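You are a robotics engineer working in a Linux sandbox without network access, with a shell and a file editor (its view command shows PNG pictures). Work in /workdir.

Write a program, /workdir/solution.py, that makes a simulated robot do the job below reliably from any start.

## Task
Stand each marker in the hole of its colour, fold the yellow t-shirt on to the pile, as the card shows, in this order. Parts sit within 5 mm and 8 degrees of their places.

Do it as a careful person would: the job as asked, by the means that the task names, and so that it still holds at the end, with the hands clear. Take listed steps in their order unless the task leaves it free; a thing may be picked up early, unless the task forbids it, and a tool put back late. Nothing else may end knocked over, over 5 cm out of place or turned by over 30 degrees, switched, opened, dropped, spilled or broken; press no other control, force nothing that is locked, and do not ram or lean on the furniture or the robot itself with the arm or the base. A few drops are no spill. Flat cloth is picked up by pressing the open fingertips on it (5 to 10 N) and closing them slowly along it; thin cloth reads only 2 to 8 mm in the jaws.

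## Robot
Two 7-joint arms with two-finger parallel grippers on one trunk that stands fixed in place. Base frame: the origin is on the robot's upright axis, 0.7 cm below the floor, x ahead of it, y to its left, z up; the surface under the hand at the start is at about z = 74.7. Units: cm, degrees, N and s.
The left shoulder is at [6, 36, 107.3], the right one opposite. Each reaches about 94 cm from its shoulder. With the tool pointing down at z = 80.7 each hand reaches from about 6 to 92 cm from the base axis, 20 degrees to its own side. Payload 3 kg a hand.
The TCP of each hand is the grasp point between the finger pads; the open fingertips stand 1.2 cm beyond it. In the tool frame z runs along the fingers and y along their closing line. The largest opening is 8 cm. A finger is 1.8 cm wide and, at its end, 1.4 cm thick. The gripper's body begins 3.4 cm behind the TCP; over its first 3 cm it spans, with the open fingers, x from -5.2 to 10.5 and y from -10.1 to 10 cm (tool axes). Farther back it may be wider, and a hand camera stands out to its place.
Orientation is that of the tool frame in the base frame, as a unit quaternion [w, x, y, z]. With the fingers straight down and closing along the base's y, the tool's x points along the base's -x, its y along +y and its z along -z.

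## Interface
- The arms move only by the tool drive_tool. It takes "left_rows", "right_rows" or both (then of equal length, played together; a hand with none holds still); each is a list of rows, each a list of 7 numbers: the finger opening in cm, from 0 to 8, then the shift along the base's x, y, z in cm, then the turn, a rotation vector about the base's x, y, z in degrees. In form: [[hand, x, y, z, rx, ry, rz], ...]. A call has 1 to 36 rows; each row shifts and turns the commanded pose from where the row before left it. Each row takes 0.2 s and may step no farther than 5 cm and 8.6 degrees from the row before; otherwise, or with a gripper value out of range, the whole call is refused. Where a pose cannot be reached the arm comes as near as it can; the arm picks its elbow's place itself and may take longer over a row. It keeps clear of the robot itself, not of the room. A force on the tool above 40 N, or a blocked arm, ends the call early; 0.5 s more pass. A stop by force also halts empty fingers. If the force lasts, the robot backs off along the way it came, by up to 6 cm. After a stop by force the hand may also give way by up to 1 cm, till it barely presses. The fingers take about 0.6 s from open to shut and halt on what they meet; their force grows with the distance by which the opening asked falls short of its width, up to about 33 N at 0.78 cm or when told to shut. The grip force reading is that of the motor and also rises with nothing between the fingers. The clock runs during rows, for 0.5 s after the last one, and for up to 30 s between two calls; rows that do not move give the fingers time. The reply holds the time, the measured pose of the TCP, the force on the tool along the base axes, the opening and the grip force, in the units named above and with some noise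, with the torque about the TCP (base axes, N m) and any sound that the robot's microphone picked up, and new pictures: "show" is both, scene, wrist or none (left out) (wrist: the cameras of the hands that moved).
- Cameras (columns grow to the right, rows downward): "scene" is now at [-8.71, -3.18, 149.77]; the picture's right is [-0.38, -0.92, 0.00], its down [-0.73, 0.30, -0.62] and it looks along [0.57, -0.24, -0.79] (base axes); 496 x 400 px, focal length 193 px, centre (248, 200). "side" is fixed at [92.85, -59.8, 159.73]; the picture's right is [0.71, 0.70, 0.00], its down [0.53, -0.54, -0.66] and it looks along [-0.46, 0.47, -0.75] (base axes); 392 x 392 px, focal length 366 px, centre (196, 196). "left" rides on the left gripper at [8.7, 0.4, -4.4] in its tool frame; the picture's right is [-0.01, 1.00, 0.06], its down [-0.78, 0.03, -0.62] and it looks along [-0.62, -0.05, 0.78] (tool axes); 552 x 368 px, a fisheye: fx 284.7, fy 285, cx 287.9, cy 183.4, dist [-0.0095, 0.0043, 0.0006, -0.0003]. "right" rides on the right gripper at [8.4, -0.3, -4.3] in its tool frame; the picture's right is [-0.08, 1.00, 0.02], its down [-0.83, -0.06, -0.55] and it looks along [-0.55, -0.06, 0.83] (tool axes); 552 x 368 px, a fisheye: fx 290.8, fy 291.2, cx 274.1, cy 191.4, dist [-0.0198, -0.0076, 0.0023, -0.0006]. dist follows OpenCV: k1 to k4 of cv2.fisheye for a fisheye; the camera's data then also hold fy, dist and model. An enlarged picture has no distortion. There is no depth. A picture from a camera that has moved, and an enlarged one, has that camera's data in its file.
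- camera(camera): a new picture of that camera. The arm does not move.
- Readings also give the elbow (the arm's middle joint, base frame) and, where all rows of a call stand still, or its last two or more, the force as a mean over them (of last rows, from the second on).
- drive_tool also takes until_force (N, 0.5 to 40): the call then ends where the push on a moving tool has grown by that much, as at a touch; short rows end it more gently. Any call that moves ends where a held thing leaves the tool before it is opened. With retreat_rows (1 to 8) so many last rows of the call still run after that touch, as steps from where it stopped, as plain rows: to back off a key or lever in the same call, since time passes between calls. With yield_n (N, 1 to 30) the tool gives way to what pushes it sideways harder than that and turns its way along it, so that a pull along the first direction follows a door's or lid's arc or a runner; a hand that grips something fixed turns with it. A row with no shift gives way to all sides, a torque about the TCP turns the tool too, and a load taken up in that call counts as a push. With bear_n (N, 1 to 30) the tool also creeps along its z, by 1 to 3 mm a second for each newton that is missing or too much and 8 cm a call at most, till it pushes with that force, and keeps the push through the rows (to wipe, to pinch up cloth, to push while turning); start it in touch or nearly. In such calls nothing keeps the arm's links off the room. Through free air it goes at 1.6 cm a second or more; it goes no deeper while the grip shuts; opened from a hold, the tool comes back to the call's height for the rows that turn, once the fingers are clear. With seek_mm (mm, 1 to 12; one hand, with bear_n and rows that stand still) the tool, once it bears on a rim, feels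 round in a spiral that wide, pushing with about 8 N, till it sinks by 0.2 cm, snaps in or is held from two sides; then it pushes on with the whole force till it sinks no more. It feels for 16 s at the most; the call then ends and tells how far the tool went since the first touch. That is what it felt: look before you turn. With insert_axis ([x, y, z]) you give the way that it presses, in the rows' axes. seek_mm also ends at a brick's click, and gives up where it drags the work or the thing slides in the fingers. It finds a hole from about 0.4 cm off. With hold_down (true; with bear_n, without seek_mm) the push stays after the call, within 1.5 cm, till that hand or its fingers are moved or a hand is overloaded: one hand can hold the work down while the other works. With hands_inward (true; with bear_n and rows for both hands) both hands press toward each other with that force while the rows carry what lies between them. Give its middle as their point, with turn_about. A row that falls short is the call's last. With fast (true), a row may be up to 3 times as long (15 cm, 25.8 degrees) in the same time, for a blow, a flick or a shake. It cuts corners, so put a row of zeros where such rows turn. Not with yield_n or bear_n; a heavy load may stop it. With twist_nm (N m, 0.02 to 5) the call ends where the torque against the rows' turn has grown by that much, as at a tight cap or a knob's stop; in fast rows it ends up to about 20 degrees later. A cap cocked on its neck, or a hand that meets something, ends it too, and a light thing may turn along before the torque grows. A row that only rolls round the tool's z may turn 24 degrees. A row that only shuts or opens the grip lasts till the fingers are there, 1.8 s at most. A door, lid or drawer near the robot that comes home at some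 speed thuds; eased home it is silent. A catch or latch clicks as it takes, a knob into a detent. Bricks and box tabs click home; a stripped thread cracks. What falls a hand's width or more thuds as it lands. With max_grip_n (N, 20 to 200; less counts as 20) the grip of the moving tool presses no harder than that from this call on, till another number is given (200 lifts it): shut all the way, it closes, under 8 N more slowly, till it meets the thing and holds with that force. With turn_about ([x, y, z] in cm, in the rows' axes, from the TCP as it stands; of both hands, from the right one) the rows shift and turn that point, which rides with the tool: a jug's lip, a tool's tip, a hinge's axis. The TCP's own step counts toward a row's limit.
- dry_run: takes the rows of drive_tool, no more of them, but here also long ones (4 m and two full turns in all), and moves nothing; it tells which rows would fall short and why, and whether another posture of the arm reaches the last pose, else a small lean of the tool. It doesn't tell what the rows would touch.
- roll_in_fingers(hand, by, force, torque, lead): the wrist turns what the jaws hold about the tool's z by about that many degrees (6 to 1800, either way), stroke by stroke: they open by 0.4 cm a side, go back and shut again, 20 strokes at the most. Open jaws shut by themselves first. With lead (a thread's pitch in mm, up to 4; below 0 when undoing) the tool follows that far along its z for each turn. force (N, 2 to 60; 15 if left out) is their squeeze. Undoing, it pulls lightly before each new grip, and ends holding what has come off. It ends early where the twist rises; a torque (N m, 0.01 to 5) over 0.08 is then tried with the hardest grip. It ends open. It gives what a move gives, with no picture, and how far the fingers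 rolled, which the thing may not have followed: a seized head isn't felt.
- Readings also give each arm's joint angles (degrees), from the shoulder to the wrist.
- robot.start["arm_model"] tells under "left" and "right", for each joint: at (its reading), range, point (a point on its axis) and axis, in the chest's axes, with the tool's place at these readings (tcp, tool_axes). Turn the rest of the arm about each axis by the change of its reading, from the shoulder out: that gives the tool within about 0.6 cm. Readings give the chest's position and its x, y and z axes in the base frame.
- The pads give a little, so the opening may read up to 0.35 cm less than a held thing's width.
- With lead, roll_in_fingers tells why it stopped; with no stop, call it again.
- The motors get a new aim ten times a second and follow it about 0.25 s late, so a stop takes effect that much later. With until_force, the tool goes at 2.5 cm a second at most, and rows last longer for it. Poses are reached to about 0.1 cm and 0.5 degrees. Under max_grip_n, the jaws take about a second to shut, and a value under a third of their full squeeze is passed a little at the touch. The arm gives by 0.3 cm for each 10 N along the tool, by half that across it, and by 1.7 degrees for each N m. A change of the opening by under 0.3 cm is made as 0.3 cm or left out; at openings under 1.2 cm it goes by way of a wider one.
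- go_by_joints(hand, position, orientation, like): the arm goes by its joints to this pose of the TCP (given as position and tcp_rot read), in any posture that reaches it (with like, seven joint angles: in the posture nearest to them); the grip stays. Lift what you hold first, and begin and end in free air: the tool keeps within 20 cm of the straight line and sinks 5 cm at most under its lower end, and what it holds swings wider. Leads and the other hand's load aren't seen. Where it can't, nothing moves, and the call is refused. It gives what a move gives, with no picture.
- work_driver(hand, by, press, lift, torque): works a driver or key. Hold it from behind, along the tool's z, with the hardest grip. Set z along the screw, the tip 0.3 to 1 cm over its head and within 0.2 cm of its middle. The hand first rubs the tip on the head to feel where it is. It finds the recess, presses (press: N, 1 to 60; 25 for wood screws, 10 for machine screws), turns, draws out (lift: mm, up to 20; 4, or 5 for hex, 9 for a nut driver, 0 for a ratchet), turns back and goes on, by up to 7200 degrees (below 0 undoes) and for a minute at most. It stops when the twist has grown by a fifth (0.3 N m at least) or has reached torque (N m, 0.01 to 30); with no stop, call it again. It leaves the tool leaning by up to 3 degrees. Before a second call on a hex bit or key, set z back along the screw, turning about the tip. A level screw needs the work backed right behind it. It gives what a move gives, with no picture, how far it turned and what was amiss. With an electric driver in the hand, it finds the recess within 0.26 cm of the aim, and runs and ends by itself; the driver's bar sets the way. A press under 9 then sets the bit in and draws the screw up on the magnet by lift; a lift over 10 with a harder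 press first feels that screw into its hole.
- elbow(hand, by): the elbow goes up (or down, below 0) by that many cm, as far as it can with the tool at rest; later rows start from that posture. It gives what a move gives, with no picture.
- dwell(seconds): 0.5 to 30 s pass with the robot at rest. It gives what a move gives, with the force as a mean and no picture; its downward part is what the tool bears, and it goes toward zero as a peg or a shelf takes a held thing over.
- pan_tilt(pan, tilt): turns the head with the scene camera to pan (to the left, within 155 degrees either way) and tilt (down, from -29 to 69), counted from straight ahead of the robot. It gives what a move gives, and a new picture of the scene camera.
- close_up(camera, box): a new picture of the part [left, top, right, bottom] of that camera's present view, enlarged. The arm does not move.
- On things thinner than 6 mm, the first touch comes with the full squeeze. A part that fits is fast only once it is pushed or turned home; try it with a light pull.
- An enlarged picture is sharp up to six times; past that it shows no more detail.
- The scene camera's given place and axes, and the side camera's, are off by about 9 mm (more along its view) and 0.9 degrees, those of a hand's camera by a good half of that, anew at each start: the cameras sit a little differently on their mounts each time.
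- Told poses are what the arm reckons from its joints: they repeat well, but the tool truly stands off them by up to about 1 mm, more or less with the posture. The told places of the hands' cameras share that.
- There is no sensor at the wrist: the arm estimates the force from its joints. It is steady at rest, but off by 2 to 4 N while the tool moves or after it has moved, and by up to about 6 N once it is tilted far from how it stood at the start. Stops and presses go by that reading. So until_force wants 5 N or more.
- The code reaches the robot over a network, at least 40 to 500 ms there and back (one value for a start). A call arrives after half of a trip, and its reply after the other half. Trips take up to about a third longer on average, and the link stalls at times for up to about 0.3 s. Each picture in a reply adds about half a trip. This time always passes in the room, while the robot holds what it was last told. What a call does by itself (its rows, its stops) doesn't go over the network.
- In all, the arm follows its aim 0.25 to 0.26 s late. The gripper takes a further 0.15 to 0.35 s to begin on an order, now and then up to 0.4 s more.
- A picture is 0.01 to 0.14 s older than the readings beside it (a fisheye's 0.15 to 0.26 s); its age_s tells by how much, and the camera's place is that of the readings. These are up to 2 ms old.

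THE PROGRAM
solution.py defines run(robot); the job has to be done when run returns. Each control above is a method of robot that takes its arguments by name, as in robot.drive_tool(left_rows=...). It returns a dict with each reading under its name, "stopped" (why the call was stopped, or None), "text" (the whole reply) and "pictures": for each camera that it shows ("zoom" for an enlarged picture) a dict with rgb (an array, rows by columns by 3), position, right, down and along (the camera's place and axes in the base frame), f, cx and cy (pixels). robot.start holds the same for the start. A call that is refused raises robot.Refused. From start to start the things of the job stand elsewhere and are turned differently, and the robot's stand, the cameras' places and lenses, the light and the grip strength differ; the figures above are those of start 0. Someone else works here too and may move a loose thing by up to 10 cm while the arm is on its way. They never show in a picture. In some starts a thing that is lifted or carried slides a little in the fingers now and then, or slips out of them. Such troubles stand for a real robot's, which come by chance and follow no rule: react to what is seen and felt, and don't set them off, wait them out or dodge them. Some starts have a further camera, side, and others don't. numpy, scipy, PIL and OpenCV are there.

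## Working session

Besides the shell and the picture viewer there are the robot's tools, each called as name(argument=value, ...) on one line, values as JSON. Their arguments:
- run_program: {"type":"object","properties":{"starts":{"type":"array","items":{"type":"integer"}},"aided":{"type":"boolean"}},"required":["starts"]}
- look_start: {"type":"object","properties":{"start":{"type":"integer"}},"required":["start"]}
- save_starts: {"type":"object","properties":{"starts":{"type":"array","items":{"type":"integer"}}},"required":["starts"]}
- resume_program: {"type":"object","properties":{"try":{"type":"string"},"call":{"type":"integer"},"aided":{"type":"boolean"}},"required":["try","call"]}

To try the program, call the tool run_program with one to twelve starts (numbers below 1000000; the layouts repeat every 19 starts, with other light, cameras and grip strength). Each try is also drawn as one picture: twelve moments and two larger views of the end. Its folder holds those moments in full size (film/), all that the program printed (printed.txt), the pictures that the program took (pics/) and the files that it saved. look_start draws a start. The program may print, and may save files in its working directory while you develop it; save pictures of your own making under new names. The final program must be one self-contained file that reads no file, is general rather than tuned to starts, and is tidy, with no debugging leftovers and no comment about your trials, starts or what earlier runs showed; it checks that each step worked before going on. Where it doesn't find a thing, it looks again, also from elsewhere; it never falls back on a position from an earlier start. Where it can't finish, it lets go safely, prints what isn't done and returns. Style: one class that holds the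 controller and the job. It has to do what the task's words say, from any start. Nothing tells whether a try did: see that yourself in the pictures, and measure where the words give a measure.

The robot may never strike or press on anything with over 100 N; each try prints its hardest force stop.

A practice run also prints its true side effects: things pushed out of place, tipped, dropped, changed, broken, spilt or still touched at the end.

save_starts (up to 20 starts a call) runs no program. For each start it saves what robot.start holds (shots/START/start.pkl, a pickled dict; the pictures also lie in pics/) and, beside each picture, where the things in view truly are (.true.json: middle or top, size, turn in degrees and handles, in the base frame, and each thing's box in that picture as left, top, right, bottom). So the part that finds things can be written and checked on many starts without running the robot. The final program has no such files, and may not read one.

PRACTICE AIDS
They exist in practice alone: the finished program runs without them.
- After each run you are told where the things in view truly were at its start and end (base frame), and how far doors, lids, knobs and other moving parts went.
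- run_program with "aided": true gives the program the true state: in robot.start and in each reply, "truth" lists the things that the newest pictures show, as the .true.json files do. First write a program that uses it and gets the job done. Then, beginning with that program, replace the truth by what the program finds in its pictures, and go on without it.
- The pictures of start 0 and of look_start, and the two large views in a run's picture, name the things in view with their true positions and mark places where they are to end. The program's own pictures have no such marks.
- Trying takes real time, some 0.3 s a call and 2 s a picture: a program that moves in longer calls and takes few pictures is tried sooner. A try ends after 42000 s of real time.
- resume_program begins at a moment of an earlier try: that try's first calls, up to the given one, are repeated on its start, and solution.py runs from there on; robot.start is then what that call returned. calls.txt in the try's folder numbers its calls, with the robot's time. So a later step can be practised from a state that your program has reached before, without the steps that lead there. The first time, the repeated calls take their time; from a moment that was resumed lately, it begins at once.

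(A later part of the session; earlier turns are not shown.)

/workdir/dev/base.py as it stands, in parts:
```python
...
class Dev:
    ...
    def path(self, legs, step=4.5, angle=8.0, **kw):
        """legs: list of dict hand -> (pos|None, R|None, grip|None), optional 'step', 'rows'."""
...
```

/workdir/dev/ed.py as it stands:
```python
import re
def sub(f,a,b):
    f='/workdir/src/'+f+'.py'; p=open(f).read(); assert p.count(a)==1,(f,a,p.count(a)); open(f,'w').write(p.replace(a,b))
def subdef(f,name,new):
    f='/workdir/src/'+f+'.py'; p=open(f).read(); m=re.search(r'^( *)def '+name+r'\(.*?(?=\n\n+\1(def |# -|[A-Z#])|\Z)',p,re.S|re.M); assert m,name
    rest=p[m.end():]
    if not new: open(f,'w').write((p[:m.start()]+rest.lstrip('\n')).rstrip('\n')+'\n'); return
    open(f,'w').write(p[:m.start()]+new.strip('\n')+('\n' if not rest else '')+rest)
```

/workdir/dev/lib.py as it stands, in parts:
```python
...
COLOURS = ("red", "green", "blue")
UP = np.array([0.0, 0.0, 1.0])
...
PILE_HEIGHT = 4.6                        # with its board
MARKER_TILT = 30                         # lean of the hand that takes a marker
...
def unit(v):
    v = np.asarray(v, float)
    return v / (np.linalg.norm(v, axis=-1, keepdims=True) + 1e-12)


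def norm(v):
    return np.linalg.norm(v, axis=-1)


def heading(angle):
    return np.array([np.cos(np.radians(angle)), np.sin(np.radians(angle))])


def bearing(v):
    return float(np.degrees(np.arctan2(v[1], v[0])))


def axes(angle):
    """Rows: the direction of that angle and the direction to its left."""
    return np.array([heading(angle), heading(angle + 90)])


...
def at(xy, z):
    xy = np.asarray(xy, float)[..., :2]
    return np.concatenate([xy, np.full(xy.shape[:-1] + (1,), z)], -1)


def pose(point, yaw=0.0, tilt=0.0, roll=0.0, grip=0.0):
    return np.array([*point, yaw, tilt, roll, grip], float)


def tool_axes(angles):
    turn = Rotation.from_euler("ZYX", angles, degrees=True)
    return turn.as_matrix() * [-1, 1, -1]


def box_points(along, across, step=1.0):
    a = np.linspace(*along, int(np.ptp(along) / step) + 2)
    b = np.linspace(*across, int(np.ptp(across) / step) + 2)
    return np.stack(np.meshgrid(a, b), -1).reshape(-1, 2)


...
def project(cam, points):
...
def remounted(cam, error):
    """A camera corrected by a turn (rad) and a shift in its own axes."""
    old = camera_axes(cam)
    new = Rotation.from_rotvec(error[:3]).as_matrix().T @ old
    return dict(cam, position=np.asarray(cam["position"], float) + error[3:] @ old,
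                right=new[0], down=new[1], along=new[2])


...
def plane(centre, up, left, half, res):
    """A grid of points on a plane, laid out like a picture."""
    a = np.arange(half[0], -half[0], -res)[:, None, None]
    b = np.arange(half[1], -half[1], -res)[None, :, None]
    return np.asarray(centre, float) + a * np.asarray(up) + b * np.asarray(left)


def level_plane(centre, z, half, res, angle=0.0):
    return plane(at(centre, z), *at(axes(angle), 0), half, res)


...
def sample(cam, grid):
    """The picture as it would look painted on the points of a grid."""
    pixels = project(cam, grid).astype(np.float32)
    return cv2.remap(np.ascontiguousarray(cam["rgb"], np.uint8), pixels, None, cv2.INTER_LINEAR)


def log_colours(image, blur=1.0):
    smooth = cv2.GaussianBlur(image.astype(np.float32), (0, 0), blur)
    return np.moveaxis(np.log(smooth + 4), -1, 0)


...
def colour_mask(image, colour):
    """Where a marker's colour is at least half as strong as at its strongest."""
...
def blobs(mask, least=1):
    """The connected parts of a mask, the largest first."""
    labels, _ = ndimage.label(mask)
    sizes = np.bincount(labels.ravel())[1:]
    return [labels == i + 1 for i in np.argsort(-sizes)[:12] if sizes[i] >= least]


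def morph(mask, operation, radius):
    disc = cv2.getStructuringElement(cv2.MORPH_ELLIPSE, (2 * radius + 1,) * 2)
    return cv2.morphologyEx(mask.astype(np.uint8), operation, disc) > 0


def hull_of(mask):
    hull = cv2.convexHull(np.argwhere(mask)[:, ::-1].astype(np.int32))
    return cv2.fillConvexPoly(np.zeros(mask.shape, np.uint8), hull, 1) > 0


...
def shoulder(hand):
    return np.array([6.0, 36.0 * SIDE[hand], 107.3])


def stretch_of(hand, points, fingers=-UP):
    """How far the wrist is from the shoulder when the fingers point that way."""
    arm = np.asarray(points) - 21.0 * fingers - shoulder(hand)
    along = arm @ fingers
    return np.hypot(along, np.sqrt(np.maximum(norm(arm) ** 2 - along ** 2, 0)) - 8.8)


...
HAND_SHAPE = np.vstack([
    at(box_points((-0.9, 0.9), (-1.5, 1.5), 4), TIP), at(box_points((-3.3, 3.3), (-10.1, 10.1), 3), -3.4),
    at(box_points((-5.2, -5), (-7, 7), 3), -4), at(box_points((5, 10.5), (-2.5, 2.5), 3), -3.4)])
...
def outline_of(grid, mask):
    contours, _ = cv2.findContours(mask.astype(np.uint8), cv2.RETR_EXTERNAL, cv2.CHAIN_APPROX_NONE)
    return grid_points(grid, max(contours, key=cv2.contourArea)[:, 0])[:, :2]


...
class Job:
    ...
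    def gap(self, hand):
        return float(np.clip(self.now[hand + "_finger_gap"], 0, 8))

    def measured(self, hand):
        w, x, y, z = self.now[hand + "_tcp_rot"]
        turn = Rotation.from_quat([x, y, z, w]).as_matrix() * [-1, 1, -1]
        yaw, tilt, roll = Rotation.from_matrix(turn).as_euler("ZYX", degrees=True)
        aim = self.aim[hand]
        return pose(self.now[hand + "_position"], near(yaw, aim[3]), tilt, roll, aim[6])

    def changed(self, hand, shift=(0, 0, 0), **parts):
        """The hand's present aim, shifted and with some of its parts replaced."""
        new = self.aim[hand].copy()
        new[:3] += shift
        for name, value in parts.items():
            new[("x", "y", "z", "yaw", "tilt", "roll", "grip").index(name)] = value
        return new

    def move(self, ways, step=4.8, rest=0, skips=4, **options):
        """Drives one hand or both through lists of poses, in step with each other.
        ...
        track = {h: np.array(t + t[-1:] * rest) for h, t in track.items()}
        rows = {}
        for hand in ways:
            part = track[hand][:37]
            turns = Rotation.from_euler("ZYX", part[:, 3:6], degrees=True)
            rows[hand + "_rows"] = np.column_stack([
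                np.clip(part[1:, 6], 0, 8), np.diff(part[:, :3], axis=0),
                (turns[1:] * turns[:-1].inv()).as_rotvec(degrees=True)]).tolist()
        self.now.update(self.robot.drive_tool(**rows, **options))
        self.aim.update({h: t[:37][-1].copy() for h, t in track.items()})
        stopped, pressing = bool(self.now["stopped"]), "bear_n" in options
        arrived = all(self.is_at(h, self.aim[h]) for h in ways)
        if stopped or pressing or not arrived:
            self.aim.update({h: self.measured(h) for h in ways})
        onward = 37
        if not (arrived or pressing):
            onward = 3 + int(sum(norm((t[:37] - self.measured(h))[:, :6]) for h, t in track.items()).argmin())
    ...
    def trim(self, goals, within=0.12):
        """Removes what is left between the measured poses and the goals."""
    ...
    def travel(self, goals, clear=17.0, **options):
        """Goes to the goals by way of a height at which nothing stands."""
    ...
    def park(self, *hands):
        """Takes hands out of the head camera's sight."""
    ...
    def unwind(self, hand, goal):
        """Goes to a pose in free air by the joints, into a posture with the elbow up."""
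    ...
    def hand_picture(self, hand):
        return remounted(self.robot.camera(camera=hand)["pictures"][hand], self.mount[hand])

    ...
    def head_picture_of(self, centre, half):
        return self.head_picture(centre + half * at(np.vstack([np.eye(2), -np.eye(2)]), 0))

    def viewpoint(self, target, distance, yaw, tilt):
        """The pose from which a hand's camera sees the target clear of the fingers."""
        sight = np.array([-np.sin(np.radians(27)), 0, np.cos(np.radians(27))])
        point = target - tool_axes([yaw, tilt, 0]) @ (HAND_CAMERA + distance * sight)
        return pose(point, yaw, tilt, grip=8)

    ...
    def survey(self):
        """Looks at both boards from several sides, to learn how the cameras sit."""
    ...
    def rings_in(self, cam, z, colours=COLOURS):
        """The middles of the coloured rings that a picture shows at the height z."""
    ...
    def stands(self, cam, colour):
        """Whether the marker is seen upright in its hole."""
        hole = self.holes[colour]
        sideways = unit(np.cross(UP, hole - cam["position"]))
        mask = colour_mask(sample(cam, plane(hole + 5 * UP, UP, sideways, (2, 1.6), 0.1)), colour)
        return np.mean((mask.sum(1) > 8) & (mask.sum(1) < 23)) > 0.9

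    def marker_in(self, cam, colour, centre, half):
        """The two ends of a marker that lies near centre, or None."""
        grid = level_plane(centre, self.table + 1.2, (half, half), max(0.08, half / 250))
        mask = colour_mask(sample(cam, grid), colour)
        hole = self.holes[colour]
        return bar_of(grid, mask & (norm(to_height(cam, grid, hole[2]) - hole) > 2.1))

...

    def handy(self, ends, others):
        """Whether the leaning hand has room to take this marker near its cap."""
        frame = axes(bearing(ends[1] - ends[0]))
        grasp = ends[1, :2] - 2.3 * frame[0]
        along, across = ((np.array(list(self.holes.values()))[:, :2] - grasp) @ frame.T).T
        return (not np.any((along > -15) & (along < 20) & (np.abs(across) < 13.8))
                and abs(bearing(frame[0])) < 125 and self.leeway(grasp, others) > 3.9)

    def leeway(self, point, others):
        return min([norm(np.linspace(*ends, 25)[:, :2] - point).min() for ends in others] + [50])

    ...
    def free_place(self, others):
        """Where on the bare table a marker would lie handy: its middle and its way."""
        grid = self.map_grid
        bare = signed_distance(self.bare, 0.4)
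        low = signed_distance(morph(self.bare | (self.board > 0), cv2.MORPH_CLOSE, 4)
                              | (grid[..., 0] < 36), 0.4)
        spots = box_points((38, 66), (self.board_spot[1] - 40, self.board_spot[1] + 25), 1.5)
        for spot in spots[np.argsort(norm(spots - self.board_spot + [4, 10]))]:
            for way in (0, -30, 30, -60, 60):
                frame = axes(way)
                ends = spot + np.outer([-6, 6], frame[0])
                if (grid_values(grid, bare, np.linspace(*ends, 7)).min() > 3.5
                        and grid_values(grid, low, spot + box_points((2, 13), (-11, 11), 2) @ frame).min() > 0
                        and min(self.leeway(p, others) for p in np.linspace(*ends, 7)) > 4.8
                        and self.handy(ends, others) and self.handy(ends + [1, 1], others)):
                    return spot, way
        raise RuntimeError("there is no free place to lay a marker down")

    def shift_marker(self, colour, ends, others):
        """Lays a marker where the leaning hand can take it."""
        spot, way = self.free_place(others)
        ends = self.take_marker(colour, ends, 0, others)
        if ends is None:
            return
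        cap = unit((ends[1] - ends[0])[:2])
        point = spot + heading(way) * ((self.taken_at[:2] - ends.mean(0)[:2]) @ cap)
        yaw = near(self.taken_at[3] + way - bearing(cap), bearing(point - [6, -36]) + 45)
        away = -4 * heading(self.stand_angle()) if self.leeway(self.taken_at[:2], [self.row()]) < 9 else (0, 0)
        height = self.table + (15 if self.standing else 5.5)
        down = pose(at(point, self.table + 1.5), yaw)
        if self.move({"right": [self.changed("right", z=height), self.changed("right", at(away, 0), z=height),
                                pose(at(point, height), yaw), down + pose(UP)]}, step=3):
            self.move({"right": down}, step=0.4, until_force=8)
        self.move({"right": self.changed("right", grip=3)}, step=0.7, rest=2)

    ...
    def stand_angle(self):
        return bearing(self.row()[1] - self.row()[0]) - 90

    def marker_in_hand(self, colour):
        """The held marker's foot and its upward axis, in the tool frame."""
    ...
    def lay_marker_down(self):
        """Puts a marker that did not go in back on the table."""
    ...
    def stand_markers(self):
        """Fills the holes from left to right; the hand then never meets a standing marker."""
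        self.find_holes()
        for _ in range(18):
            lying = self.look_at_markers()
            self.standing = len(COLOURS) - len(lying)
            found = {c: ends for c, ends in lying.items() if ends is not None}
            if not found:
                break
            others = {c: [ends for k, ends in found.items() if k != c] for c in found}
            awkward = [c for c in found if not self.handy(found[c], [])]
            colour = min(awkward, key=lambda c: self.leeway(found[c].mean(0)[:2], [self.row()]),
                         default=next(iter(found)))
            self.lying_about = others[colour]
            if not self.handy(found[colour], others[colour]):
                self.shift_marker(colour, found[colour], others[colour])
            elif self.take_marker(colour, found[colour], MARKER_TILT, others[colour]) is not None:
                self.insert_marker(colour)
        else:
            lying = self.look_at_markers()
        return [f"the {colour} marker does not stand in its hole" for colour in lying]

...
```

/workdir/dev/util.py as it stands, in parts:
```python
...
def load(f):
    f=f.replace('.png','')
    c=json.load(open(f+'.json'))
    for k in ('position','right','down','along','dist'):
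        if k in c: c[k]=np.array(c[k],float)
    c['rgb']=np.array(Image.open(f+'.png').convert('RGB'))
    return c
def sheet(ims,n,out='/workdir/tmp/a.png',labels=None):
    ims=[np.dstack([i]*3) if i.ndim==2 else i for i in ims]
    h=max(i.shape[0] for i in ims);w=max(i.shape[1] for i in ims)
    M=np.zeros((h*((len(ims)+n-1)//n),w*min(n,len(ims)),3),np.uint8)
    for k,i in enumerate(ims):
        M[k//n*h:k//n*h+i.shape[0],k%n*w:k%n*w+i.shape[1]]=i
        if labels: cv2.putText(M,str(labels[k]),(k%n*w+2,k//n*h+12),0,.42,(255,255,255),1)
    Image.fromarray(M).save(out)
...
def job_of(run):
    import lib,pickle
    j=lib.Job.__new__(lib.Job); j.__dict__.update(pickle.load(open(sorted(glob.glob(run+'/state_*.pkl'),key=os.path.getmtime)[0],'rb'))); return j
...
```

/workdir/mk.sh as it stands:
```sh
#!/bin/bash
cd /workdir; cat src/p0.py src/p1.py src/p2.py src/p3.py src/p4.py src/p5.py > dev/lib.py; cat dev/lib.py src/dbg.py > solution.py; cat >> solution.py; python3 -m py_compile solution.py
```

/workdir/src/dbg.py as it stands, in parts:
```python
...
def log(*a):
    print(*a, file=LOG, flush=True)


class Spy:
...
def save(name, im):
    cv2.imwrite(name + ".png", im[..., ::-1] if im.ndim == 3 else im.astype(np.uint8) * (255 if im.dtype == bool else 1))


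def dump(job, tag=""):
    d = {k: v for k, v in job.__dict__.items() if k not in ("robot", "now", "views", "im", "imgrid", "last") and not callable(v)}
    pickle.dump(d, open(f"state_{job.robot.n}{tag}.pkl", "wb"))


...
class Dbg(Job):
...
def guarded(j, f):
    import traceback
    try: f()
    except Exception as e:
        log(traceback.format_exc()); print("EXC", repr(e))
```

```bash
cd /workdir && for s in 39 42 50 55; do echo == $s; grep -E "^#.*insert_marker" runs/025_start$s/log.txt | grep -B1 STOP | grep -v "^--" | grep -v lay_marker | head -10 | sed -E 's/real=[0-9]* //; s/drive_tool //; s/ q\[[^]]*\]//; s/<<lambda>//;s/<stand_markers//; s/\(right.*//' | cut -c1-150; done; cd dev; python3 - <<'E'
from util import *
import lib
np.set_printoptions(precision=2,suppress=True)
for s in (38,39,40,41,42,43,44,47,48,50,53):
    j=job_of(f'../runs/025_start{s}'); print(s,round(j.table,2),*[f'{c[0]}{h}' for c,h in sorted(j.holes.items(),key=lambda k:-k[1][1])], j.mount['scene']*[57,57,57,1,1,1])
E
```

```text
== 39
== 42
#82 t=149.8 trim<insert_marker r[55.08, -38.64, 88.18] F[1.2, -0.9, 2.3] gap1.35 
#83 t=151.5 insert_marker r[55.14, -38.62, 87.44] F[1.1, -0.4, 0.9] gap1.35 STOP stopped in row 5 
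#88 t=159.1 insert_marker r[55.14, -38.55, 88.24] F[0.3, -1.0, 1.0] gap1.35 
#89 t=160.9 insert_marker r[55.12, -38.53, 87.46] F[0.0, -1.4, 1.1] gap1.35 STOP stopped in row 5 
#96 t=170.8 trim<insert_marker r[55.13, -38.6, 88.17] F[0.5, -0.3, 0.9] gap1.35 
#97 t=172.5 insert_marker r[55.14, -38.57, 87.44] F[1.0, -0.4, 1.3] gap1.35 STOP stopped in row 5 
#102 t=180.2 insert_marker r[55.15, -38.56, 88.18] F[1.0, 0.0, 1.1] gap1.35 
#103 t=181.9 insert_marker r[55.11, -38.56, 87.45] F[0.8, 0.1, 1.1] gap1.35 STOP stopped in row 5 
#121 t=223.5 trim<insert_marker r[54.91, -38.38, 88.19] F[-0.1, -2.0, -0.3] gap1.38 
#122 t=225.2 insert_marker r[54.94, -38.36, 87.52] F[0.3, -1.5, 0.2] gap1.38 STOP stopped in row 5 
== 50
#67 t=128.0 trim<insert_marker r[63.53, -39.38, 90.02] F[-1.3, 0.1, 2.0] gap1.63 
#68 t=129.6 insert_marker r[63.54, -39.36, 89.34] F[-1.2, 0.8, 2.9] gap1.63 STOP stopped in row 4 
#74 t=139.8 trim<insert_marker r[63.46, -39.4, 90.13] F[-0.3, 1.0, 0.8] gap1.61 
#75 t=141.5 insert_marker r[63.47, -39.42, 89.35] F[-0.4, 0.9, 2.7] gap1.61 STOP stopped in row 5 
#80 t=150.9 insert_marker r[63.48, -39.43, 90.05] F[-0.5, 0.6, 1.2] gap1.61 
#81 t=152.6 insert_marker r[63.44, -39.42, 89.35] F[-0.5, 0.6, 2.2] gap1.61 STOP stopped in row 5 
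#87 t=162.9 trim<insert_marker r[63.44, -39.4, 90.06] F[-1.4, 1.2, 2.2] gap1.61 
#88 t=164.7 insert_marker r[63.46, -39.39, 89.34] F[-0.8, 1.4, 3.4] gap1.61 STOP stopped in row 5 
#106 t=206.4 insert_marker r[63.58, -39.47, 90.25] F[-1.3, -0.1, 1.4] gap1.61 
#107 t=208.1 insert_marker r[63.59, -39.48, 89.47] F[-1.3, 0.7, 2.7] gap1.61 STOP stopped in row 5 
== 55
#68 t=118.5 trim<insert_marker r[63.06, -13.06, 88.78] F[-2.4, -1.5, -0.8] gap1.55 
#69 t=120.0 insert_marker r[63.09, -13.06, 88.17] F[-2.0, -2.0, -0.9] gap1.55 STOP stopped in row 5 
#74 t=126.2 insert_marker r[63.03, -13.07, 88.76] F[-0.8, -2.9, 0.2] gap1.55 
#75 t=127.8 insert_marker r[63.05, -13.07, 88.16] F[-2.0, -1.8, -0.7] gap1.55 STOP stopped in row 5 
#80 t=134.0 insert_marker r[63.04, -13.03, 88.79] F[-1.5, -0.6, -1.1] gap1.55 
#81 t=135.4 insert_marker r[63.06, -13.01, 88.17] F[-2.0, -1.4, -1.3] gap1.55 STOP stopped in row 4 
#86 t=141.7 insert_marker r[63.04, -13.02, 88.83] F[-1.3, -1.1, -1.6] gap1.55 
#87 t=143.2 insert_marker r[63.03, -13.05, 88.15] F[-1.3, -1.0, -0.4] gap1.55 STOP stopped in row 5 
#105 t=181.7 trim<insert_marker r[63.09, -13.08, 88.88] F[-2.2, -3.3, -0.8] gap1.55 
#106 t=183.2 insert_marker r[63.14, -13.07, 88.25] F[-1.3, -1.3, -0.5] gap1.55 STOP stopped in row 5 
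38 74.83 r[ 57.98 -35.66  79.71] b[ 58.6  -40.07  79.71] g[ 59.5  -44.54  79.71] [-0.74 -0.1   0.12  0.09 -0.04  0.05]
39 73.77 r[ 57.16 -45.55  78.69] b[ 59.11 -49.88  78.69] g[ 61.07 -54.21  78.69] [ 0.5   0.3   0.41 -0.63 -0.12 -0.49]
40 73.6 r[ 57.47 -22.65  78.31] b[ 58.55 -26.97  78.31] g[ 59.44 -31.39  78.31] [-0.37  0.1   0.26  0.06  0.15 -0.2 ]
41 73.47 r[ 57.68 -31.74  78.29] b[ 58.21 -36.26  78.29] g[ 58.73 -40.78  78.29] [ 0.31  0.4   0.19  0.1   0.05 -0.32]
42 74.06 r[ 54.25 -37.48  78.47] b[ 53.94 -41.42  78.47] g[ 53.47 -45.57  78.47] [-0.94  0.18 -0.17 -0.07  0.06  0.23]
43 73.29 r[ 59.62 -14.86  77.79] b[ 59.87 -19.04  77.79] g[ 60.12 -23.21  77.79] [-0.43  0.08  0.41 -0.21  0.07 -1.59]
44 74.38 r[ 62.31 -20.14  79.04] b[ 61.89 -24.49  79.04] g[ 61.47 -28.83  79.04] [-0.03  0.03 -0.17 -0.2  -1.18  1.02]
47 73.08 r[ 62.67 -39.62  78.2 ] b[ 61.76 -44.21  78.2 ] g[ 60.72 -48.68  78.2 ] [ 0.11  0.34 -0.31 -0.03 -1.6  -0.53]
48 73.41 r[ 55.08 -36.61  78.44] b[ 55.63 -41.38  78.44] g[ 56.19 -46.15  78.44] [-0.84  0.33  0.89 -0.04  0.09  0.16]
50 73.86 r[ 62.73 -39.05  78.8 ] b[ 64.42 -43.48  78.8 ] g[ 66.13 -47.89  78.8 ] [-0.3  -0.44  0.1  -0.21  0.12 -0.13]
53 73.09 r[ 62.49 -42.22  77.55] b[ 63.02 -46.36  77.55] g[ 63.56 -50.51  77.55] [ 0.08  0.44  0.15  0.23 -0.15  0.11]
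```

```bash
cd /workdir && grep -E "^#" runs/025_start39/log.txt | sed -n 92,125p | sed -E 's/real=[0-9]* //; s/drive_tool //; s/<<lambda>//;s/<stand_markers//' | cut -c1-170; grep -m3 TEXT runs/025_start39/log.txt; ls runs/025_start42/pics | head -50 | tr '\n' ' '; head -3 runs/025_start42/calls.txt | cut -c1-200
```

```text
#92 t=173.8 insert_marker r[59.82, -50.22, 86.62] F[-2.9, 2.8, 4.0] gap1.62 q[-23, 60, 11, 60, -3, 120, -171] 
#93 t=176.2 insert_marker r[59.82, -50.22, 86.63] F[-2.9, 2.9, 4.2] gap2.97 q[-23, 60, 11, 60, -3, 120, -171] 
#94 t=177.2 insert_marker r[62.57, -51.25, 87.75] F[-3.3, 2.9, 3.6] gap2.97 q[-20, 74, 11, 32, -4, 134, -172] 
#95 t=178.0 insert_marker r[62.63, -51.22, 88.65] F[-2.7, 3.7, 3.6] gap2.97 q[-19, 75, 9, 28, -2, 136, -172] 
#96 t=178.8 insert_marker r[62.61, -51.3, 89.65] F[-3.0, 3.2, 3.2] gap2.97 q[-20, 74, 9, 30, -2, 136, -172] 
#97 t=179.5 insert_marker r[62.64, -51.22, 90.64] F[-3.1, 3.1, 2.7] gap2.97 q[-19, 75, 9, 25, -2, 139, -172] 
#98 t=180.3 insert_marker r[62.61, -51.21, 91.47] F[-3.5, 2.4, 2.3] gap2.97 q[-19, 74, 9, 26, -2, 139, -172] 
#99 t=186.1 travel<park<look_at_markers r[30.01, -47.95, 120.14] F[-1.6, 0.1, -0.4] gap7.75 q[-54, -56, 17, 143, 14, 92, -44] 
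#100 t=187.7 go_by_joints unwind<park<look_at_markers r[29.97, -48.04, 120.05] F[-1.2, 0.2, -0.7] gap7.75 q[-26, -54, -1, 144, -1, 89, -26] 
#101 t=187.7 close_up head_picture<head_picture<head_picture_of 
#102 t=187.7 close_up head_picture<head_picture<head_picture_of 
#103 t=187.7 close_up head_picture<head_picture<head_picture_of 
#104 t=193.7 travel<look_at_markers r[57.93, -48.4, 104.41] F[-0.7, -0.3, 0.4] gap7.75 q[7, -8, -19, 138, -18, 32, -149] 
#105 t=193.7 camera hand_picture<hand_picture<look_at_markers 
#106 t=199.4 travel<look_at_markers r[39.54, -57.25, 104.44] F[-1.0, 0.9, 0.5] gap7.75 q[-14, -14, -13, 135, -12, 77, -22] 
#107 t=199.4 camera hand_picture<hand_picture<look_at_markers 
#108 t=202.9 travel<look_at_markers r[46.54, -31.73, 104.4] F[-1.7, 0.1, 0.0] gap7.75 q[7, -14, 5, 137, -14, 72, -42] 
#109 t=202.9 camera hand_picture<hand_picture<look_at_markers 
#110 t=206.6 travel<look_at_markers r[46.5, -71.7, 104.4] F[-1.8, 1.3, 0.2] gap7.75 q[-14, 0, -22, 124, -25, 57, -82] 
#111 t=206.6 camera hand_picture<hand_picture<look_at_markers 
#112 t=210.6 travel<take_marker r[36.45, -48.74, 84.79] F[-1.2, -1.4, 0.1] gap7.75 q[-16, -5, -10, 166, -106, 20, -41] 
#113 t=210.6 camera hand_picture<hand_picture<take_marker 
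#114 t=212.2 take_marker r[35.31, -47.42, 78.42] F[-2.1, -1.1, 0.3] gap2.57 q[-13, 9, -7, 161, -123, 24, -15] 
#115 t=213.2 trim<take_marker r[35.25, -47.55, 78.53] F[-1.3, -1.1, 0.0] gap2.57 q[-14, 9, -7, 161, -122, 23, -16] 
#116 t=215.0 take_marker r[35.31, -47.57, 75.86] F[-1.1, 0.0, 1.2] gap2.57 q[-14, 16, -5, 158, -128, 25, -8] 
#117 t=217.5 take_marker r[35.31, -47.57, 75.88] F[-1.2, 0.2, 1.0] gap1.62 q[-14, 16, -5, 158, -128, 25, -8] 
#118 t=218.5 take_marker r[35.32, -47.58, 78.95] F[-1.7, -0.6, -2.2] gap1.62 q[-14, 8, -8, 162, -121, 22, -17] 
#119 t=222.0 insert_marker r[35.26, -47.59, 99.84] F[-1.9, -0.2, -0.5] gap1.62 q[102, 40, -124, 149, -157, -33, 25] 
#120 t=222.9 insert_marker r[35.27, -47.61, 99.67] F[-1.4, -0.3, 0.8] gap1.62 q[102, 37, -121, 148, -164, -33, 37] 
#121 t=223.6 insert_marker r[35.22, -47.72, 99.55] F[-1.1, 0.3, 0.1] gap1.62 q[102, 38, -121, 148, -163, -33, 38] 
#122 t=224.5 insert_marker r[35.26, -47.74, 99.46] F[-1.0, -0.1, 0.3] gap1.62 q[101, 38, -120, 148, -163, -33, 38] 
#123 t=225.3 insert_marker r[35.26, -47.72, 99.35] F[-0.9, 0.2, -0.1] gap1.62 q[101, 38, -119, 148, -164, -33, 41] 
#124 t=226.1 insert_marker r[35.26, -47.85, 99.22] F[-1.0, -0.2, -0.5] gap1.62 q[100, 38, -118, 148, -163, -33, 41] 
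#125 t=226.8 insert_marker r[35.42, -48.03, 99.1] F[-1.1, -0.8, 0.3] gap1.62 q[99, 37, -118, 147, -163, -33, 41] 
   TEXT right hand out of reach, approached as far as the arm can: row 2 (row 2: the arm is stretched; short by 1.1 cm and 0.0 degrees) | right joints allow a turn about the tool's z of: [300.0, -40.0]
   TEXT right hand out of reach, approached as far as the arm can: row 1 (row 1: the arm is stretched; short by 0.9 cm and 0.0 degrees) | right joints allow a turn about the tool's z of: [300.0, -40.0]
   TEXT right hand out of reach, approached as far as the arm can: row 1 (row 1: the arm is stretched; short by 1.2 cm and 0.0 degrees) | right joints allow a turn about the tool's z of: [300.0, -40.0]
000_left.json 000_left.png 000_right.json 000_right.png 000_scene.json 000_scene.png 000_side.json 000_side.png 002_scene.json 002_scene.png 003_zoom.json 003_zoom.png 004_zoom.json 004_zoom.png 006_left.json 006_left.png 007_right.json 007_right.png 010_left.json 010_left.png 011_right.json 011_right.png 013_left.json 013_left.png 014_right.json 014_right.png 017_left.json 017_left.png 018_right.json 018_right.png 020_left.json 020_left.png 021_right.json 021_right.png 024_zoom.json 024_zoom.png 031_zoom.json 031_zoom.png 032_zoom.json 032_zoom.png 033_zoom.json 033_zoom.png 036_right.json 036_right.png 050_zoom.json 050_zoom.png 051_zoom.json 051_zoom.png 053_right.json 053_right.png 1 3.8 s drive_tool
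2 5.1 s pan_tilt
3 5.4 s close_up
```

```bash
cd /workdir && cat > ml.sh <<'E'
#!/bin/bash
grep -E "^#" $1/log.txt | sed -n $2,$3p | grep -v -E "close_up|camera " | sed -E 's/ t=[0-9.]* real=[0-9]*//; s/drive_tool //; s/<<lambda>//;s/<stand_markers//; s/ F\[[^]]*\]//g; s/stopped in row//; s/\((right|left) hand\): the force on the tool//; s/, /,/g' | if [ -z "$4" ]; then sed -E 's/ q\[[^]]*\]//g'; else cat; fi | cut -c1-190
E
chmod +x ml.sh; ./ml.sh runs/025_start39 30 91
```

```text
#32 travel<take_marker<shift_marker r[47.89,-51.33,84.6] gap7.99 
#34 take_marker<shift_marker r[47.6,-49.55,78.2] gap2.64 
#35 trim<take_marker<shift_marker r[47.6,-49.52,78.35] gap2.64 
#36 take_marker<shift_marker r[47.54,-49.51,75.82] gap2.64 
#37 take_marker<shift_marker r[47.54,-49.51,75.82] gap1.58 
#38 take_marker<shift_marker r[47.55,-49.55,78.8] gap1.58 
#39 shift_marker r[41.3,-36.46,79.29] gap1.58 
#40 shift_marker r[40.96,-34.76,76.22] gap1.58 
#41 shift_marker r[40.97,-34.79,75.29] gap1.58 
#42 shift_marker r[40.97,-34.81,75.29] gap2.94 
#43 travel<park<look_at_markers r[29.96,-48.03,119.93] gap7.95 
#44 go_by_joints unwind<park<look_at_markers r[30.0,-48.03,120.01] gap7.95 
#47 travel<take_marker<shift_marker r[44.09,-51.54,84.73] gap7.95 
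#49 take_marker<shift_marker r[43.05,-49.93,78.35] gap2.61 
#50 take_marker<shift_marker r[43.08,-49.97,75.75] gap2.61 
#51 take_marker<shift_marker r[43.09,-49.94,75.79] gap1.58 
#52 take_marker<shift_marker r[43.08,-49.95,78.76] gap1.58 
#53 shift_marker r[66.07,-73.18,76.32] gap1.58 
#54 shift_marker r[66.08,-73.19,75.3] gap1.58 
#55 shift_marker r[66.09,-73.2,75.31] gap3.04 
#56 travel<park<look_at_markers r[30.15,-48.09,120.02] gap7.99 
#59 travel<take_marker r[67.62,-71.33,84.36] gap7.99 
#61 travel<take_marker r[68.42,-72.09,84.35] gap7.99 
#63 take_marker r[70.12,-71.0,77.95] gap2.57 
#64 trim<take_marker r[70.05,-70.98,77.95] gap2.57 
#65 take_marker r[70.0,-70.96,75.3] gap2.57 
#66 take_marker r[70.01,-70.96,75.32] gap1.62 
#67 take_marker r[70.05,-70.97,78.27] gap1.62 
#68 insert_marker r[70.03,-71.02,99.73] gap1.62 
#69 go_by_joints unwind<insert_marker r[55.12,-48.55,103.73] gap1.62 
#70 insert_marker r[55.15,-48.53,99.67] gap1.62 
#72 insert_marker r[58.03,-45.83,90.44] gap1.62 
#73 trim<insert_marker r[57.93,-45.87,90.44] gap1.62 
#74 insert_marker r[57.91,-45.88,86.89] gap1.62 
#75 insert_marker r[57.92,-45.88,86.89] gap3.0 
#76 insert_marker r[61.63,-47.33,100.41] gap3.0 
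#77 travel<park<look_at_markers r[29.94,-47.91,120.21] gap7.82 
#78 go_by_joints unwind<park<look_at_markers r[30.02,-47.99,120.03] gap7.82 
#81 travel<take_marker r[42.58,-33.37,84.26] gap7.82 
#83 take_marker r[44.74,-32.6,77.87] gap2.64 
#84 take_marker r[44.76,-32.55,75.25] gap2.64 
#85 take_marker r[44.76,-32.55,75.24] gap1.62 
#86 take_marker r[44.72,-32.59,78.28] gap1.62 
#87 insert_marker r[44.71,-32.55,99.79] gap1.62 
#88 go_by_joints unwind<insert_marker r[57.07,-52.87,103.69] gap1.62 
#89 insert_marker r[57.16,-52.9,99.65] gap1.62 
#91 insert_marker r[59.83,-50.22,90.31] gap1.62 
```

```bash
cd /workdir/dev && cat > t7.py <<'E'
from util import *; from lib import *; import re,pickle
np.set_printoptions(precision=2,suppress=True,linewidth=200)
ims=[];L=[]
for s in (38,42,50,47):
    r=f'../runs/025_start{s}'; j=job_of(r); lines=[l for l in open(r+'/log.txt') if l[0]=='#']
    i=next(i for i,l in enumerate(lines) if 'close_up' in l and 'insert_marker' in lines[i-1])
    n=int(lines[i].split()[0][1:]); p=np.array(eval(re.search(r'r(\[.*?\])',lines[i-1]).group(1)))
    cam=remounted(load(f'{r}/pics/{n:03d}_zoom'),j.mount['scene'])
    hole=j.holes['red']; hand=pose(p,bearing(hole[:2]-[6,-36])+95,-60); tool=tool_axes(hand[3:6])
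    j.measured=lambda h:hand; j.head_picture_of=lambda *a:cam
    foot,axis=j.marker_in_hand('red'); print(s,foot,axis,'axis at x=0:',foot-axis*foot[0]/axis[0])
    im=cv2.resize(cam['rgb'],None,fx=1,fy=1); im=np.clip(im*(110/im.mean()),0,255).astype(np.uint8)
    for q,c in [(foot,(0,255,0)),((0,0,0),(0,255,255)),((0,1.4,1.2),(255,255,0)),((0,-1.4,1.2),(255,255,0))]:
        cv2.circle(im,project(cam,p+tool@np.array(q)).round().astype(int).tolist(),2,c,-1)
    h,w=im.shape[:2]; ims.append(im[:,w//4:3*w//4]); L.append(s)
sheet(ims,4,labels=L)
E
python3 t7.py
```

```text
Traceback (most recent call last):
  File "/workdir/dev/t7.py", line 8, in <module>
    cam=remounted(load(f'{r}/pics/{n:03d}_zoom'),j.mount['scene'])
                  ~~~~^^^^^^^^^^^^^^^^^^^^^^^^^^
  File "/workdir/dev/util.py", line 6, in load
    c=json.load(open(f+'.json'))
                ~~~~^^^^^^^^^^^
FileNotFoundError: [Errno 2] No such file or directory: '../runs/025_start38/pics/065_zoom.json'
```

View /workdir/tmp/a.png

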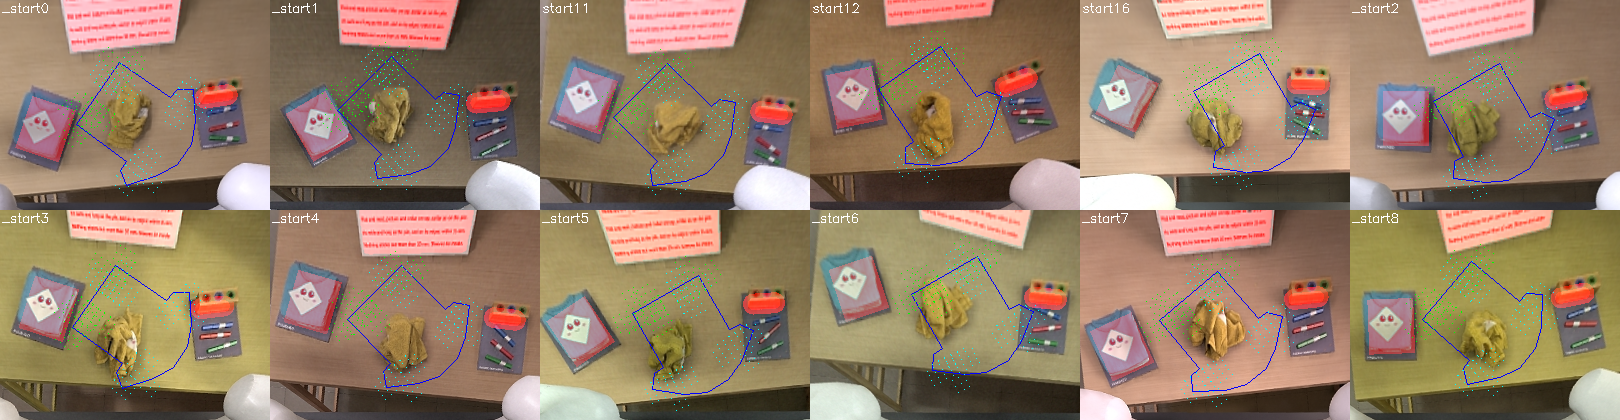

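```bash
cd /workdir/dev && cat >> util.py <<'E'
def pics(run):
    """call number -> picture file"""
    fs=sorted((f for f in glob.glob(run+'/pics/*.png') if '/000_' not in f),key=lambda f:int(os.path.basename(f).split('_')[0]))
    ns=[int(l.split()[0][1:]) for l in open(run+'/log.txt') if l[0]=='#' and l.split()[3] in ('close_up','camera','pan_tilt')]
    return dict(zip(ns,fs))
E
sed -i "s|load(f'{r}/pics/{n:03d}_zoom')|load(pics(r)[n])|" t7.py; python3 t7.py
```

```text
38 [7.62 0.   6.33] [-0.84  0.   -0.55] axis at x=0: [0.   0.   1.35]
42 [ 6.93 -0.    5.62] [-0.87  0.   -0.5 ] axis at x=0: [ 0.  -0.   1.6]
50 [8.41 0.   6.12] [-0.86  0.   -0.52] axis at x=0: [0.   0.   1.06]
47 [8.92 0.   6.04] [-0.87 -0.   -0.5 ] axis at x=0: [0.  0.  0.9]
```

View /workdir/tmp/a.png

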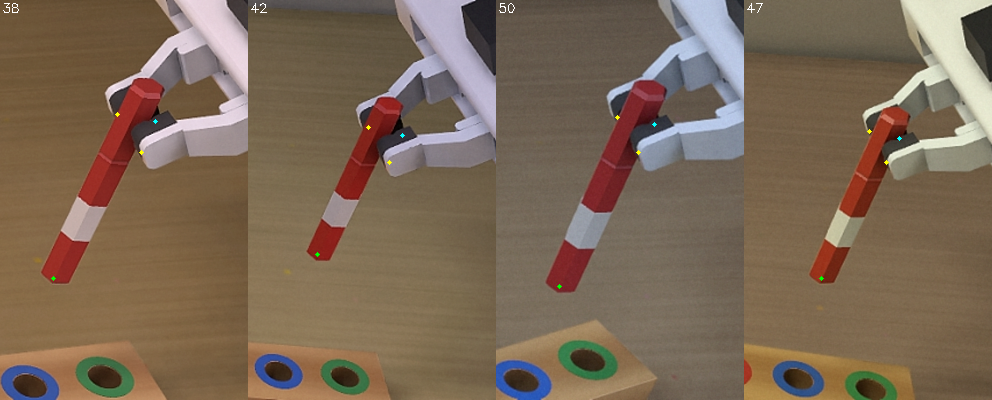

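```bash
cd /workdir/dev && ../ml.sh ../runs/025_start55 600 640 | grep -v trim | head -12; cat > t8.py <<'E'
from util import *; from lib import *; import re,pickle
r='../runs/025_start39'; j=job_of(r); P=pics(r)
cam=remounted(load(P[101]),j.mount['scene']); ims=[cam['rgb']]
for c in ('red','blue'):
    hole=j.holes[c]; sw=unit(np.cross(UP,hole-cam['position'])); im=sample(cam,plane(hole+5*UP,UP,sw,(2,1.6),.1)); m=colour_mask(im,c); print(c,m.sum(1),im[20,::3].tolist())
    ims.append(cv2.resize(np.vstack([im,np.dstack([m*255]*3).astype(np.uint8)]),None,fx=4,fy=4))
Image.fromarray(np.hstack([ims[0][:320],ims[1],ims[2]])).save('../tmp/a.png')
E
python3 t8.py
```

```text
#600 insert_marker r[62.78,-17.5,99.24] gap1.55 
#601 go_by_joints unwind<insert_marker r[59.57,-19.09,103.07] gap1.55 
#602 insert_marker r[59.6,-19.08,99.02] gap1.55 
#604 insert_marker r[62.91,-17.44,88.45] gap1.55 
#608 insert_marker r[62.93,-17.45,88.09] gap1.55 STOP  4  changed by as much as was asked; the commanded pose now lies on the row's line,as far along as t
#609 insert_marker r[62.86,-17.43,99.29] gap1.55 
#610 go_by_joints unwind<insert_marker r[59.57,-19.09,103.0] gap1.55 
#611 insert_marker r[59.6,-19.07,99.12] gap1.55 
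#613 insert_marker r[62.89,-17.43,88.57] gap1.55 
#614 insert_marker r[62.93,-17.46,88.09] gap1.55 STOP  4  changed by as much as was asked; the commanded pose now lies on the row's line,as far along as t
#615 insert_marker r[62.85,-17.46,99.3] gap1.55 
#616 go_by_joints unwind<insert_marker r[59.56,-19.07,103.07] gap1.55 
red [16 16 16 16 16 16 16 16 16 17 17 16 16 16 16 16 16 16 16 16 15 16 16 16
 16 16 16 16 17 16 16 17 17 17 17 17 17 17 17 17] [[96, 81, 56], [95, 80, 55], [95, 79, 54], [143, 63, 37], [129, 35, 14], [131, 34, 14], [140, 29, 9], [208, 48, 26], [191, 51, 23], [180, 125, 76], [156, 112, 75]]
blue [15 15 15 15 15 15 15 15 15 15 15 15 14 14 14 14 14 14 14 14 14 14 14 14
 14 14 14 14 13 13 13 12 10 10  8  8  7  7  7  7] [[202, 44, 20], [102, 76, 52], [93, 78, 55], [63, 63, 86], [43, 45, 79], [43, 46, 80], [41, 54, 98], [48, 84, 147], [98, 92, 122], [177, 122, 73], [169, 115, 68]]
```

View /workdir/tmp/a.png

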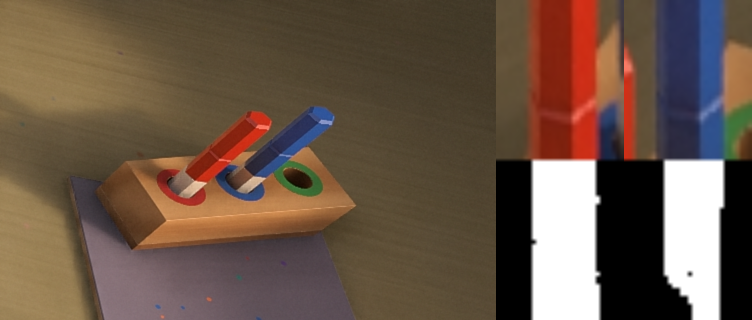

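```bash
cd /workdir/dev && cat > e4.py <<'E'
from ed import *
sub('p3','return np.mean((mask.sum(1) > 8) & (mask.sum(1) < 23)) > 0.9','return np.mean((mask.sum(1) > 3) & (mask.sum(1) < 23)) > 0.9')
subdef('p3','look_at_markers','''
    def look_at_stand(self):
        """Follows the stand if it has moved; returns the colours that do not stand in it, from left to right."""
        cam = self.head_picture_of(np.mean(list(self.holes.values()), 0), 18)
        for colour, ring in self.rings_in(cam, self.holes["red"][2]).items():
            if norm(ring - self.holes[colour]) > 0.3 and not self.stands(cam, colour):
                self.holes[colour] = ring
        return sorted((c for c in COLOURS if not self.stands(cam, c)), key=lambda c: -self.holes[c][1])

    def look_at_markers(self):
        """Returns the ends of the markers that do not stand yet (None if not found)."""
        self.park("right")
        lying = dict.fromkeys(self.look_at_stand())
        for half in (32, 55):
            if any(ends is None for ends in lying.values()):
                cam = self.head_picture_of(at(self.board_spot, self.table), half)
                for colour in [c for c in lying if lying[c] is None]:
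                    lying[colour] = self.marker_in(cam, colour, self.board_spot, half)
        for shift, yaw in (((14, 0), 150), ((-8, -8), 0), ((0, 16), 60), ((0, -24), 60)):
            if any(ends is None for ends in lying.values()):
                spot = at(self.board_spot + shift, self.table)
                self.travel({"right": self.viewpoint(spot, 38, yaw, 20)}, rest=3)
                cam = self.hand_picture("right")
                for colour in [c for c in lying if lying[c] is None]:
                    lying[colour] = self.marker_in(cam, colour, spot, 28)
        return lying
''')
subdef('p3','handy','''
    def handy(self, ends, others):
        """Whether the leaning hand has the room and the reach to take this marker near its cap."""
        yaw = bearing(ends[1] - ends[0])
        grasp = ends[1, :2] - 2.3 * heading(yaw)
        along, across = ((np.array(list(self.holes.values()))[:, :2] - grasp) @ axes(yaw).T).T
        stretch = stretch_of("right", at(grasp, self.table + 12), tool_axes([yaw, MARKER_TILT, 0])[:, 2])
        return (not np.any((along > -15) & (along < 20) & (np.abs(across) < 13.8))
                and abs(yaw) < 125 and 26 < stretch < 67 and self.leeway(grasp, others) > 3.9)
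''')
sub('p3','for way in (0, -30, 30, -60, 60):','for way in (0, -30, 30, -60, 60, -90):')
sub('p3','and self.handy(ends, others) and self.handy(ends + [1, 1], others)):','and all(self.handy(ends + slack, others) for slack in box_points((-1, 1), (-1, 1), 3))):')
sub('p3','height = self.table + (15 if self.standing else 5.5)','height = self.table + (17 if self.standing else 8.5)')
subdef('p3','insert_marker','''
    def feel_into_hole(self, entry, depth):
        """Lowers the marker; where its foot meets the rim, tries again a little to each side."""
        offsets = [radius * heading(entry[3] + turn + half) for radius, turns in ((0.28, (0, 60, 120)), (0.55, (0, 30, 150, 90)))
                   for turn in turns for half in (0, 180)]
        for offset in [(0, 0)] + offsets:
            over = entry + pose(at(offset, 0.7))
            self.move({"right": [self.changed("right", z=over[2]), over]}, step=1.5, rest=1)
            if not self.trim({"right": over}, 0.09) or self.gap("right") < 0.9:
                return False
            self.move({"right": entry + pose(at(offset, -depth))}, step=0.3, until_force=6)
            if entry[2] - self.measured("right")[2] > 0.9:
                return True
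        return False

    def insert_marker(self, colour):
        """Turns the held marker upright, lowers it into its hole and lets go."""
        def shown(height):
            hole = self.holes[colour]
            return pose(hole + [3, -2.5, height], bearing(hole - shoulder("right")) + 95, MARKER_TILT - 90)

        for _ in range(2):
            self.move({"right": self.changed("right", z=max(self.aim["right"][2], self.table + 26))}, step=3.5, skips=0)
            if not self.unwind("right", shown(25)):
                self.move({"right": [self.changed("right", yaw=shown(25)[3]), shown(25)]}, step=3.5)
            self.look_at_stand()
            self.move({"right": [shown(22), shown(13.5)]}, step=3, rest=2)
            held = self.marker_in_hand(colour) if self.gap("right") > 0.9 else None
            if held is None:
                break
            (foot, axis), hole = held, self.holes[colour]
            tilt = float(np.clip(-np.degrees(np.arctan2(-axis[0], -axis[2])), -75, -30))
            for yaw in self.stand_angle() + np.arange(135, 80, -5):
                tool = tool_axes([yaw, tilt, 0])
                if stretch_of("right", hole - tool @ foot, tool[:, 2]) < 68:
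                    break
            if (tool @ axis)[2] < 0.995 or -(tool @ foot)[2] < 6.5:
                break
            entry = pose(hole - tool @ foot, yaw, tilt)
            self.move({"right": [entry + pose(3 * UP), entry + pose(UP)]}, step=1.5)
            lowest = entry[2] + (HAND_SHAPE @ tool[2]).min()
            if self.feel_into_hole(entry, min(2.8, lowest - self.table - 1.3)):
                self.move({"right": self.changed("right", grip=3.0)}, step=0.5, rest=3)
                back = at(-2.2 * heading(yaw), 1.5)
                self.move({"right": [self.changed("right", back), self.changed("right", back + 14 * UP)]}, step=2.5)
                return
        self.lay_marker_down()
''')
sub('p3','for _ in range(18):','for _ in range(14):')
E
python3 e4.py; cd .. && cat > dev/mark.py <<'E'
def run(robot):
    j=Dbg(Spy(robot)); j.survey()
    guarded(j,lambda:print(j.stand_markers())); dump(j)
    guarded(j,j.look_at_pile)
E
./mk.sh < dev/mark.py; grep -E "^#" runs/025_start55/log.txt | tail -22 | grep -E "camera|from_above" | cut -c1-160
```

```text
#665 t=1125.8 real=1134 drive_tool travel<from_above<look_at_pile l[62.97, 54.89, 105.59] F[1.9, 0.8, -0.2] gap7.99 q[-6, 28, -12, 80, -3, 99, -18] 
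#666 t=1125.8 real=1135 camera hand_picture<hand_picture<from_above 
#669 t=1133.3 real=1140 drive_tool travel<from_above<look_at_pile l[63.84, 55.57, 105.64] F[2.6, -1.1, 0.6] gap7.99 q[-7, 30, -13, 76, -2, 100, -19] 
#670 t=1133.3 real=1141 camera hand_picture<hand_picture<from_above 
#673 t=1140.9 real=1146 drive_tool travel<from_above<look_at_pile l[63.73, 55.52, 105.57] F[1.5, 1.0, 0.0] gap7.99 q[-6, 30, -13, 77, -2, 99, -19] 
#674 t=1140.9 real=1146 camera hand_picture<hand_picture<from_above 
#677 t=1148.4 real=1152 drive_tool travel<from_above<top l[63.84, 55.54, 105.6] F[1.8, -0.1, -0.2] gap7.99 q[-6, 30, -14, 76, -2, 99, -19] 
#678 t=1148.4 real=1152 camera hand_picture<hand_picture<from_above 
```

```bash
cd /workdir/dev && cat > t9.py <<'E'
from util import *; from lib import *
cam=load(pics('../runs/025_start55')[670]); centre=np.array([57,57.]); table=73.3
grid = level_plane(centre, table + PILE_HEIGHT - 1, (26, 26), 0.12); im=sample(cam, grid)
r, g, b = log_colours(im); blue = np.minimum(b - r, 2 * (g - r)); print(np.percentile(blue,[50,80,90,97]))
m=morph(blue > max(0.2, np.percentile(blue, 97) / 2), cv2.MORPH_OPEN, 3); top=hull_of(blobs(m)[0]); print(cv2.minAreaRect(outline_of(grid, top).astype(np.float32)))
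face = hull_of(blobs(top & (r > np.median(r[top]) + 0.4))[0]); print(np.median(r[face]), r[morph(face, cv2.MORPH_ERODE, 5)].min())
sheet([im,(m*120+face*130).astype(np.uint8)],2)
E
python3 t9.py
```

```text
[-0.40576124 -0.08356524  0.29139185  0.43583982]
((56.8455696105957, 58.3375244140625), (18.727046966552734, 22.211715698242188), 66.03753662109375)
5.551149 4.2381444
```

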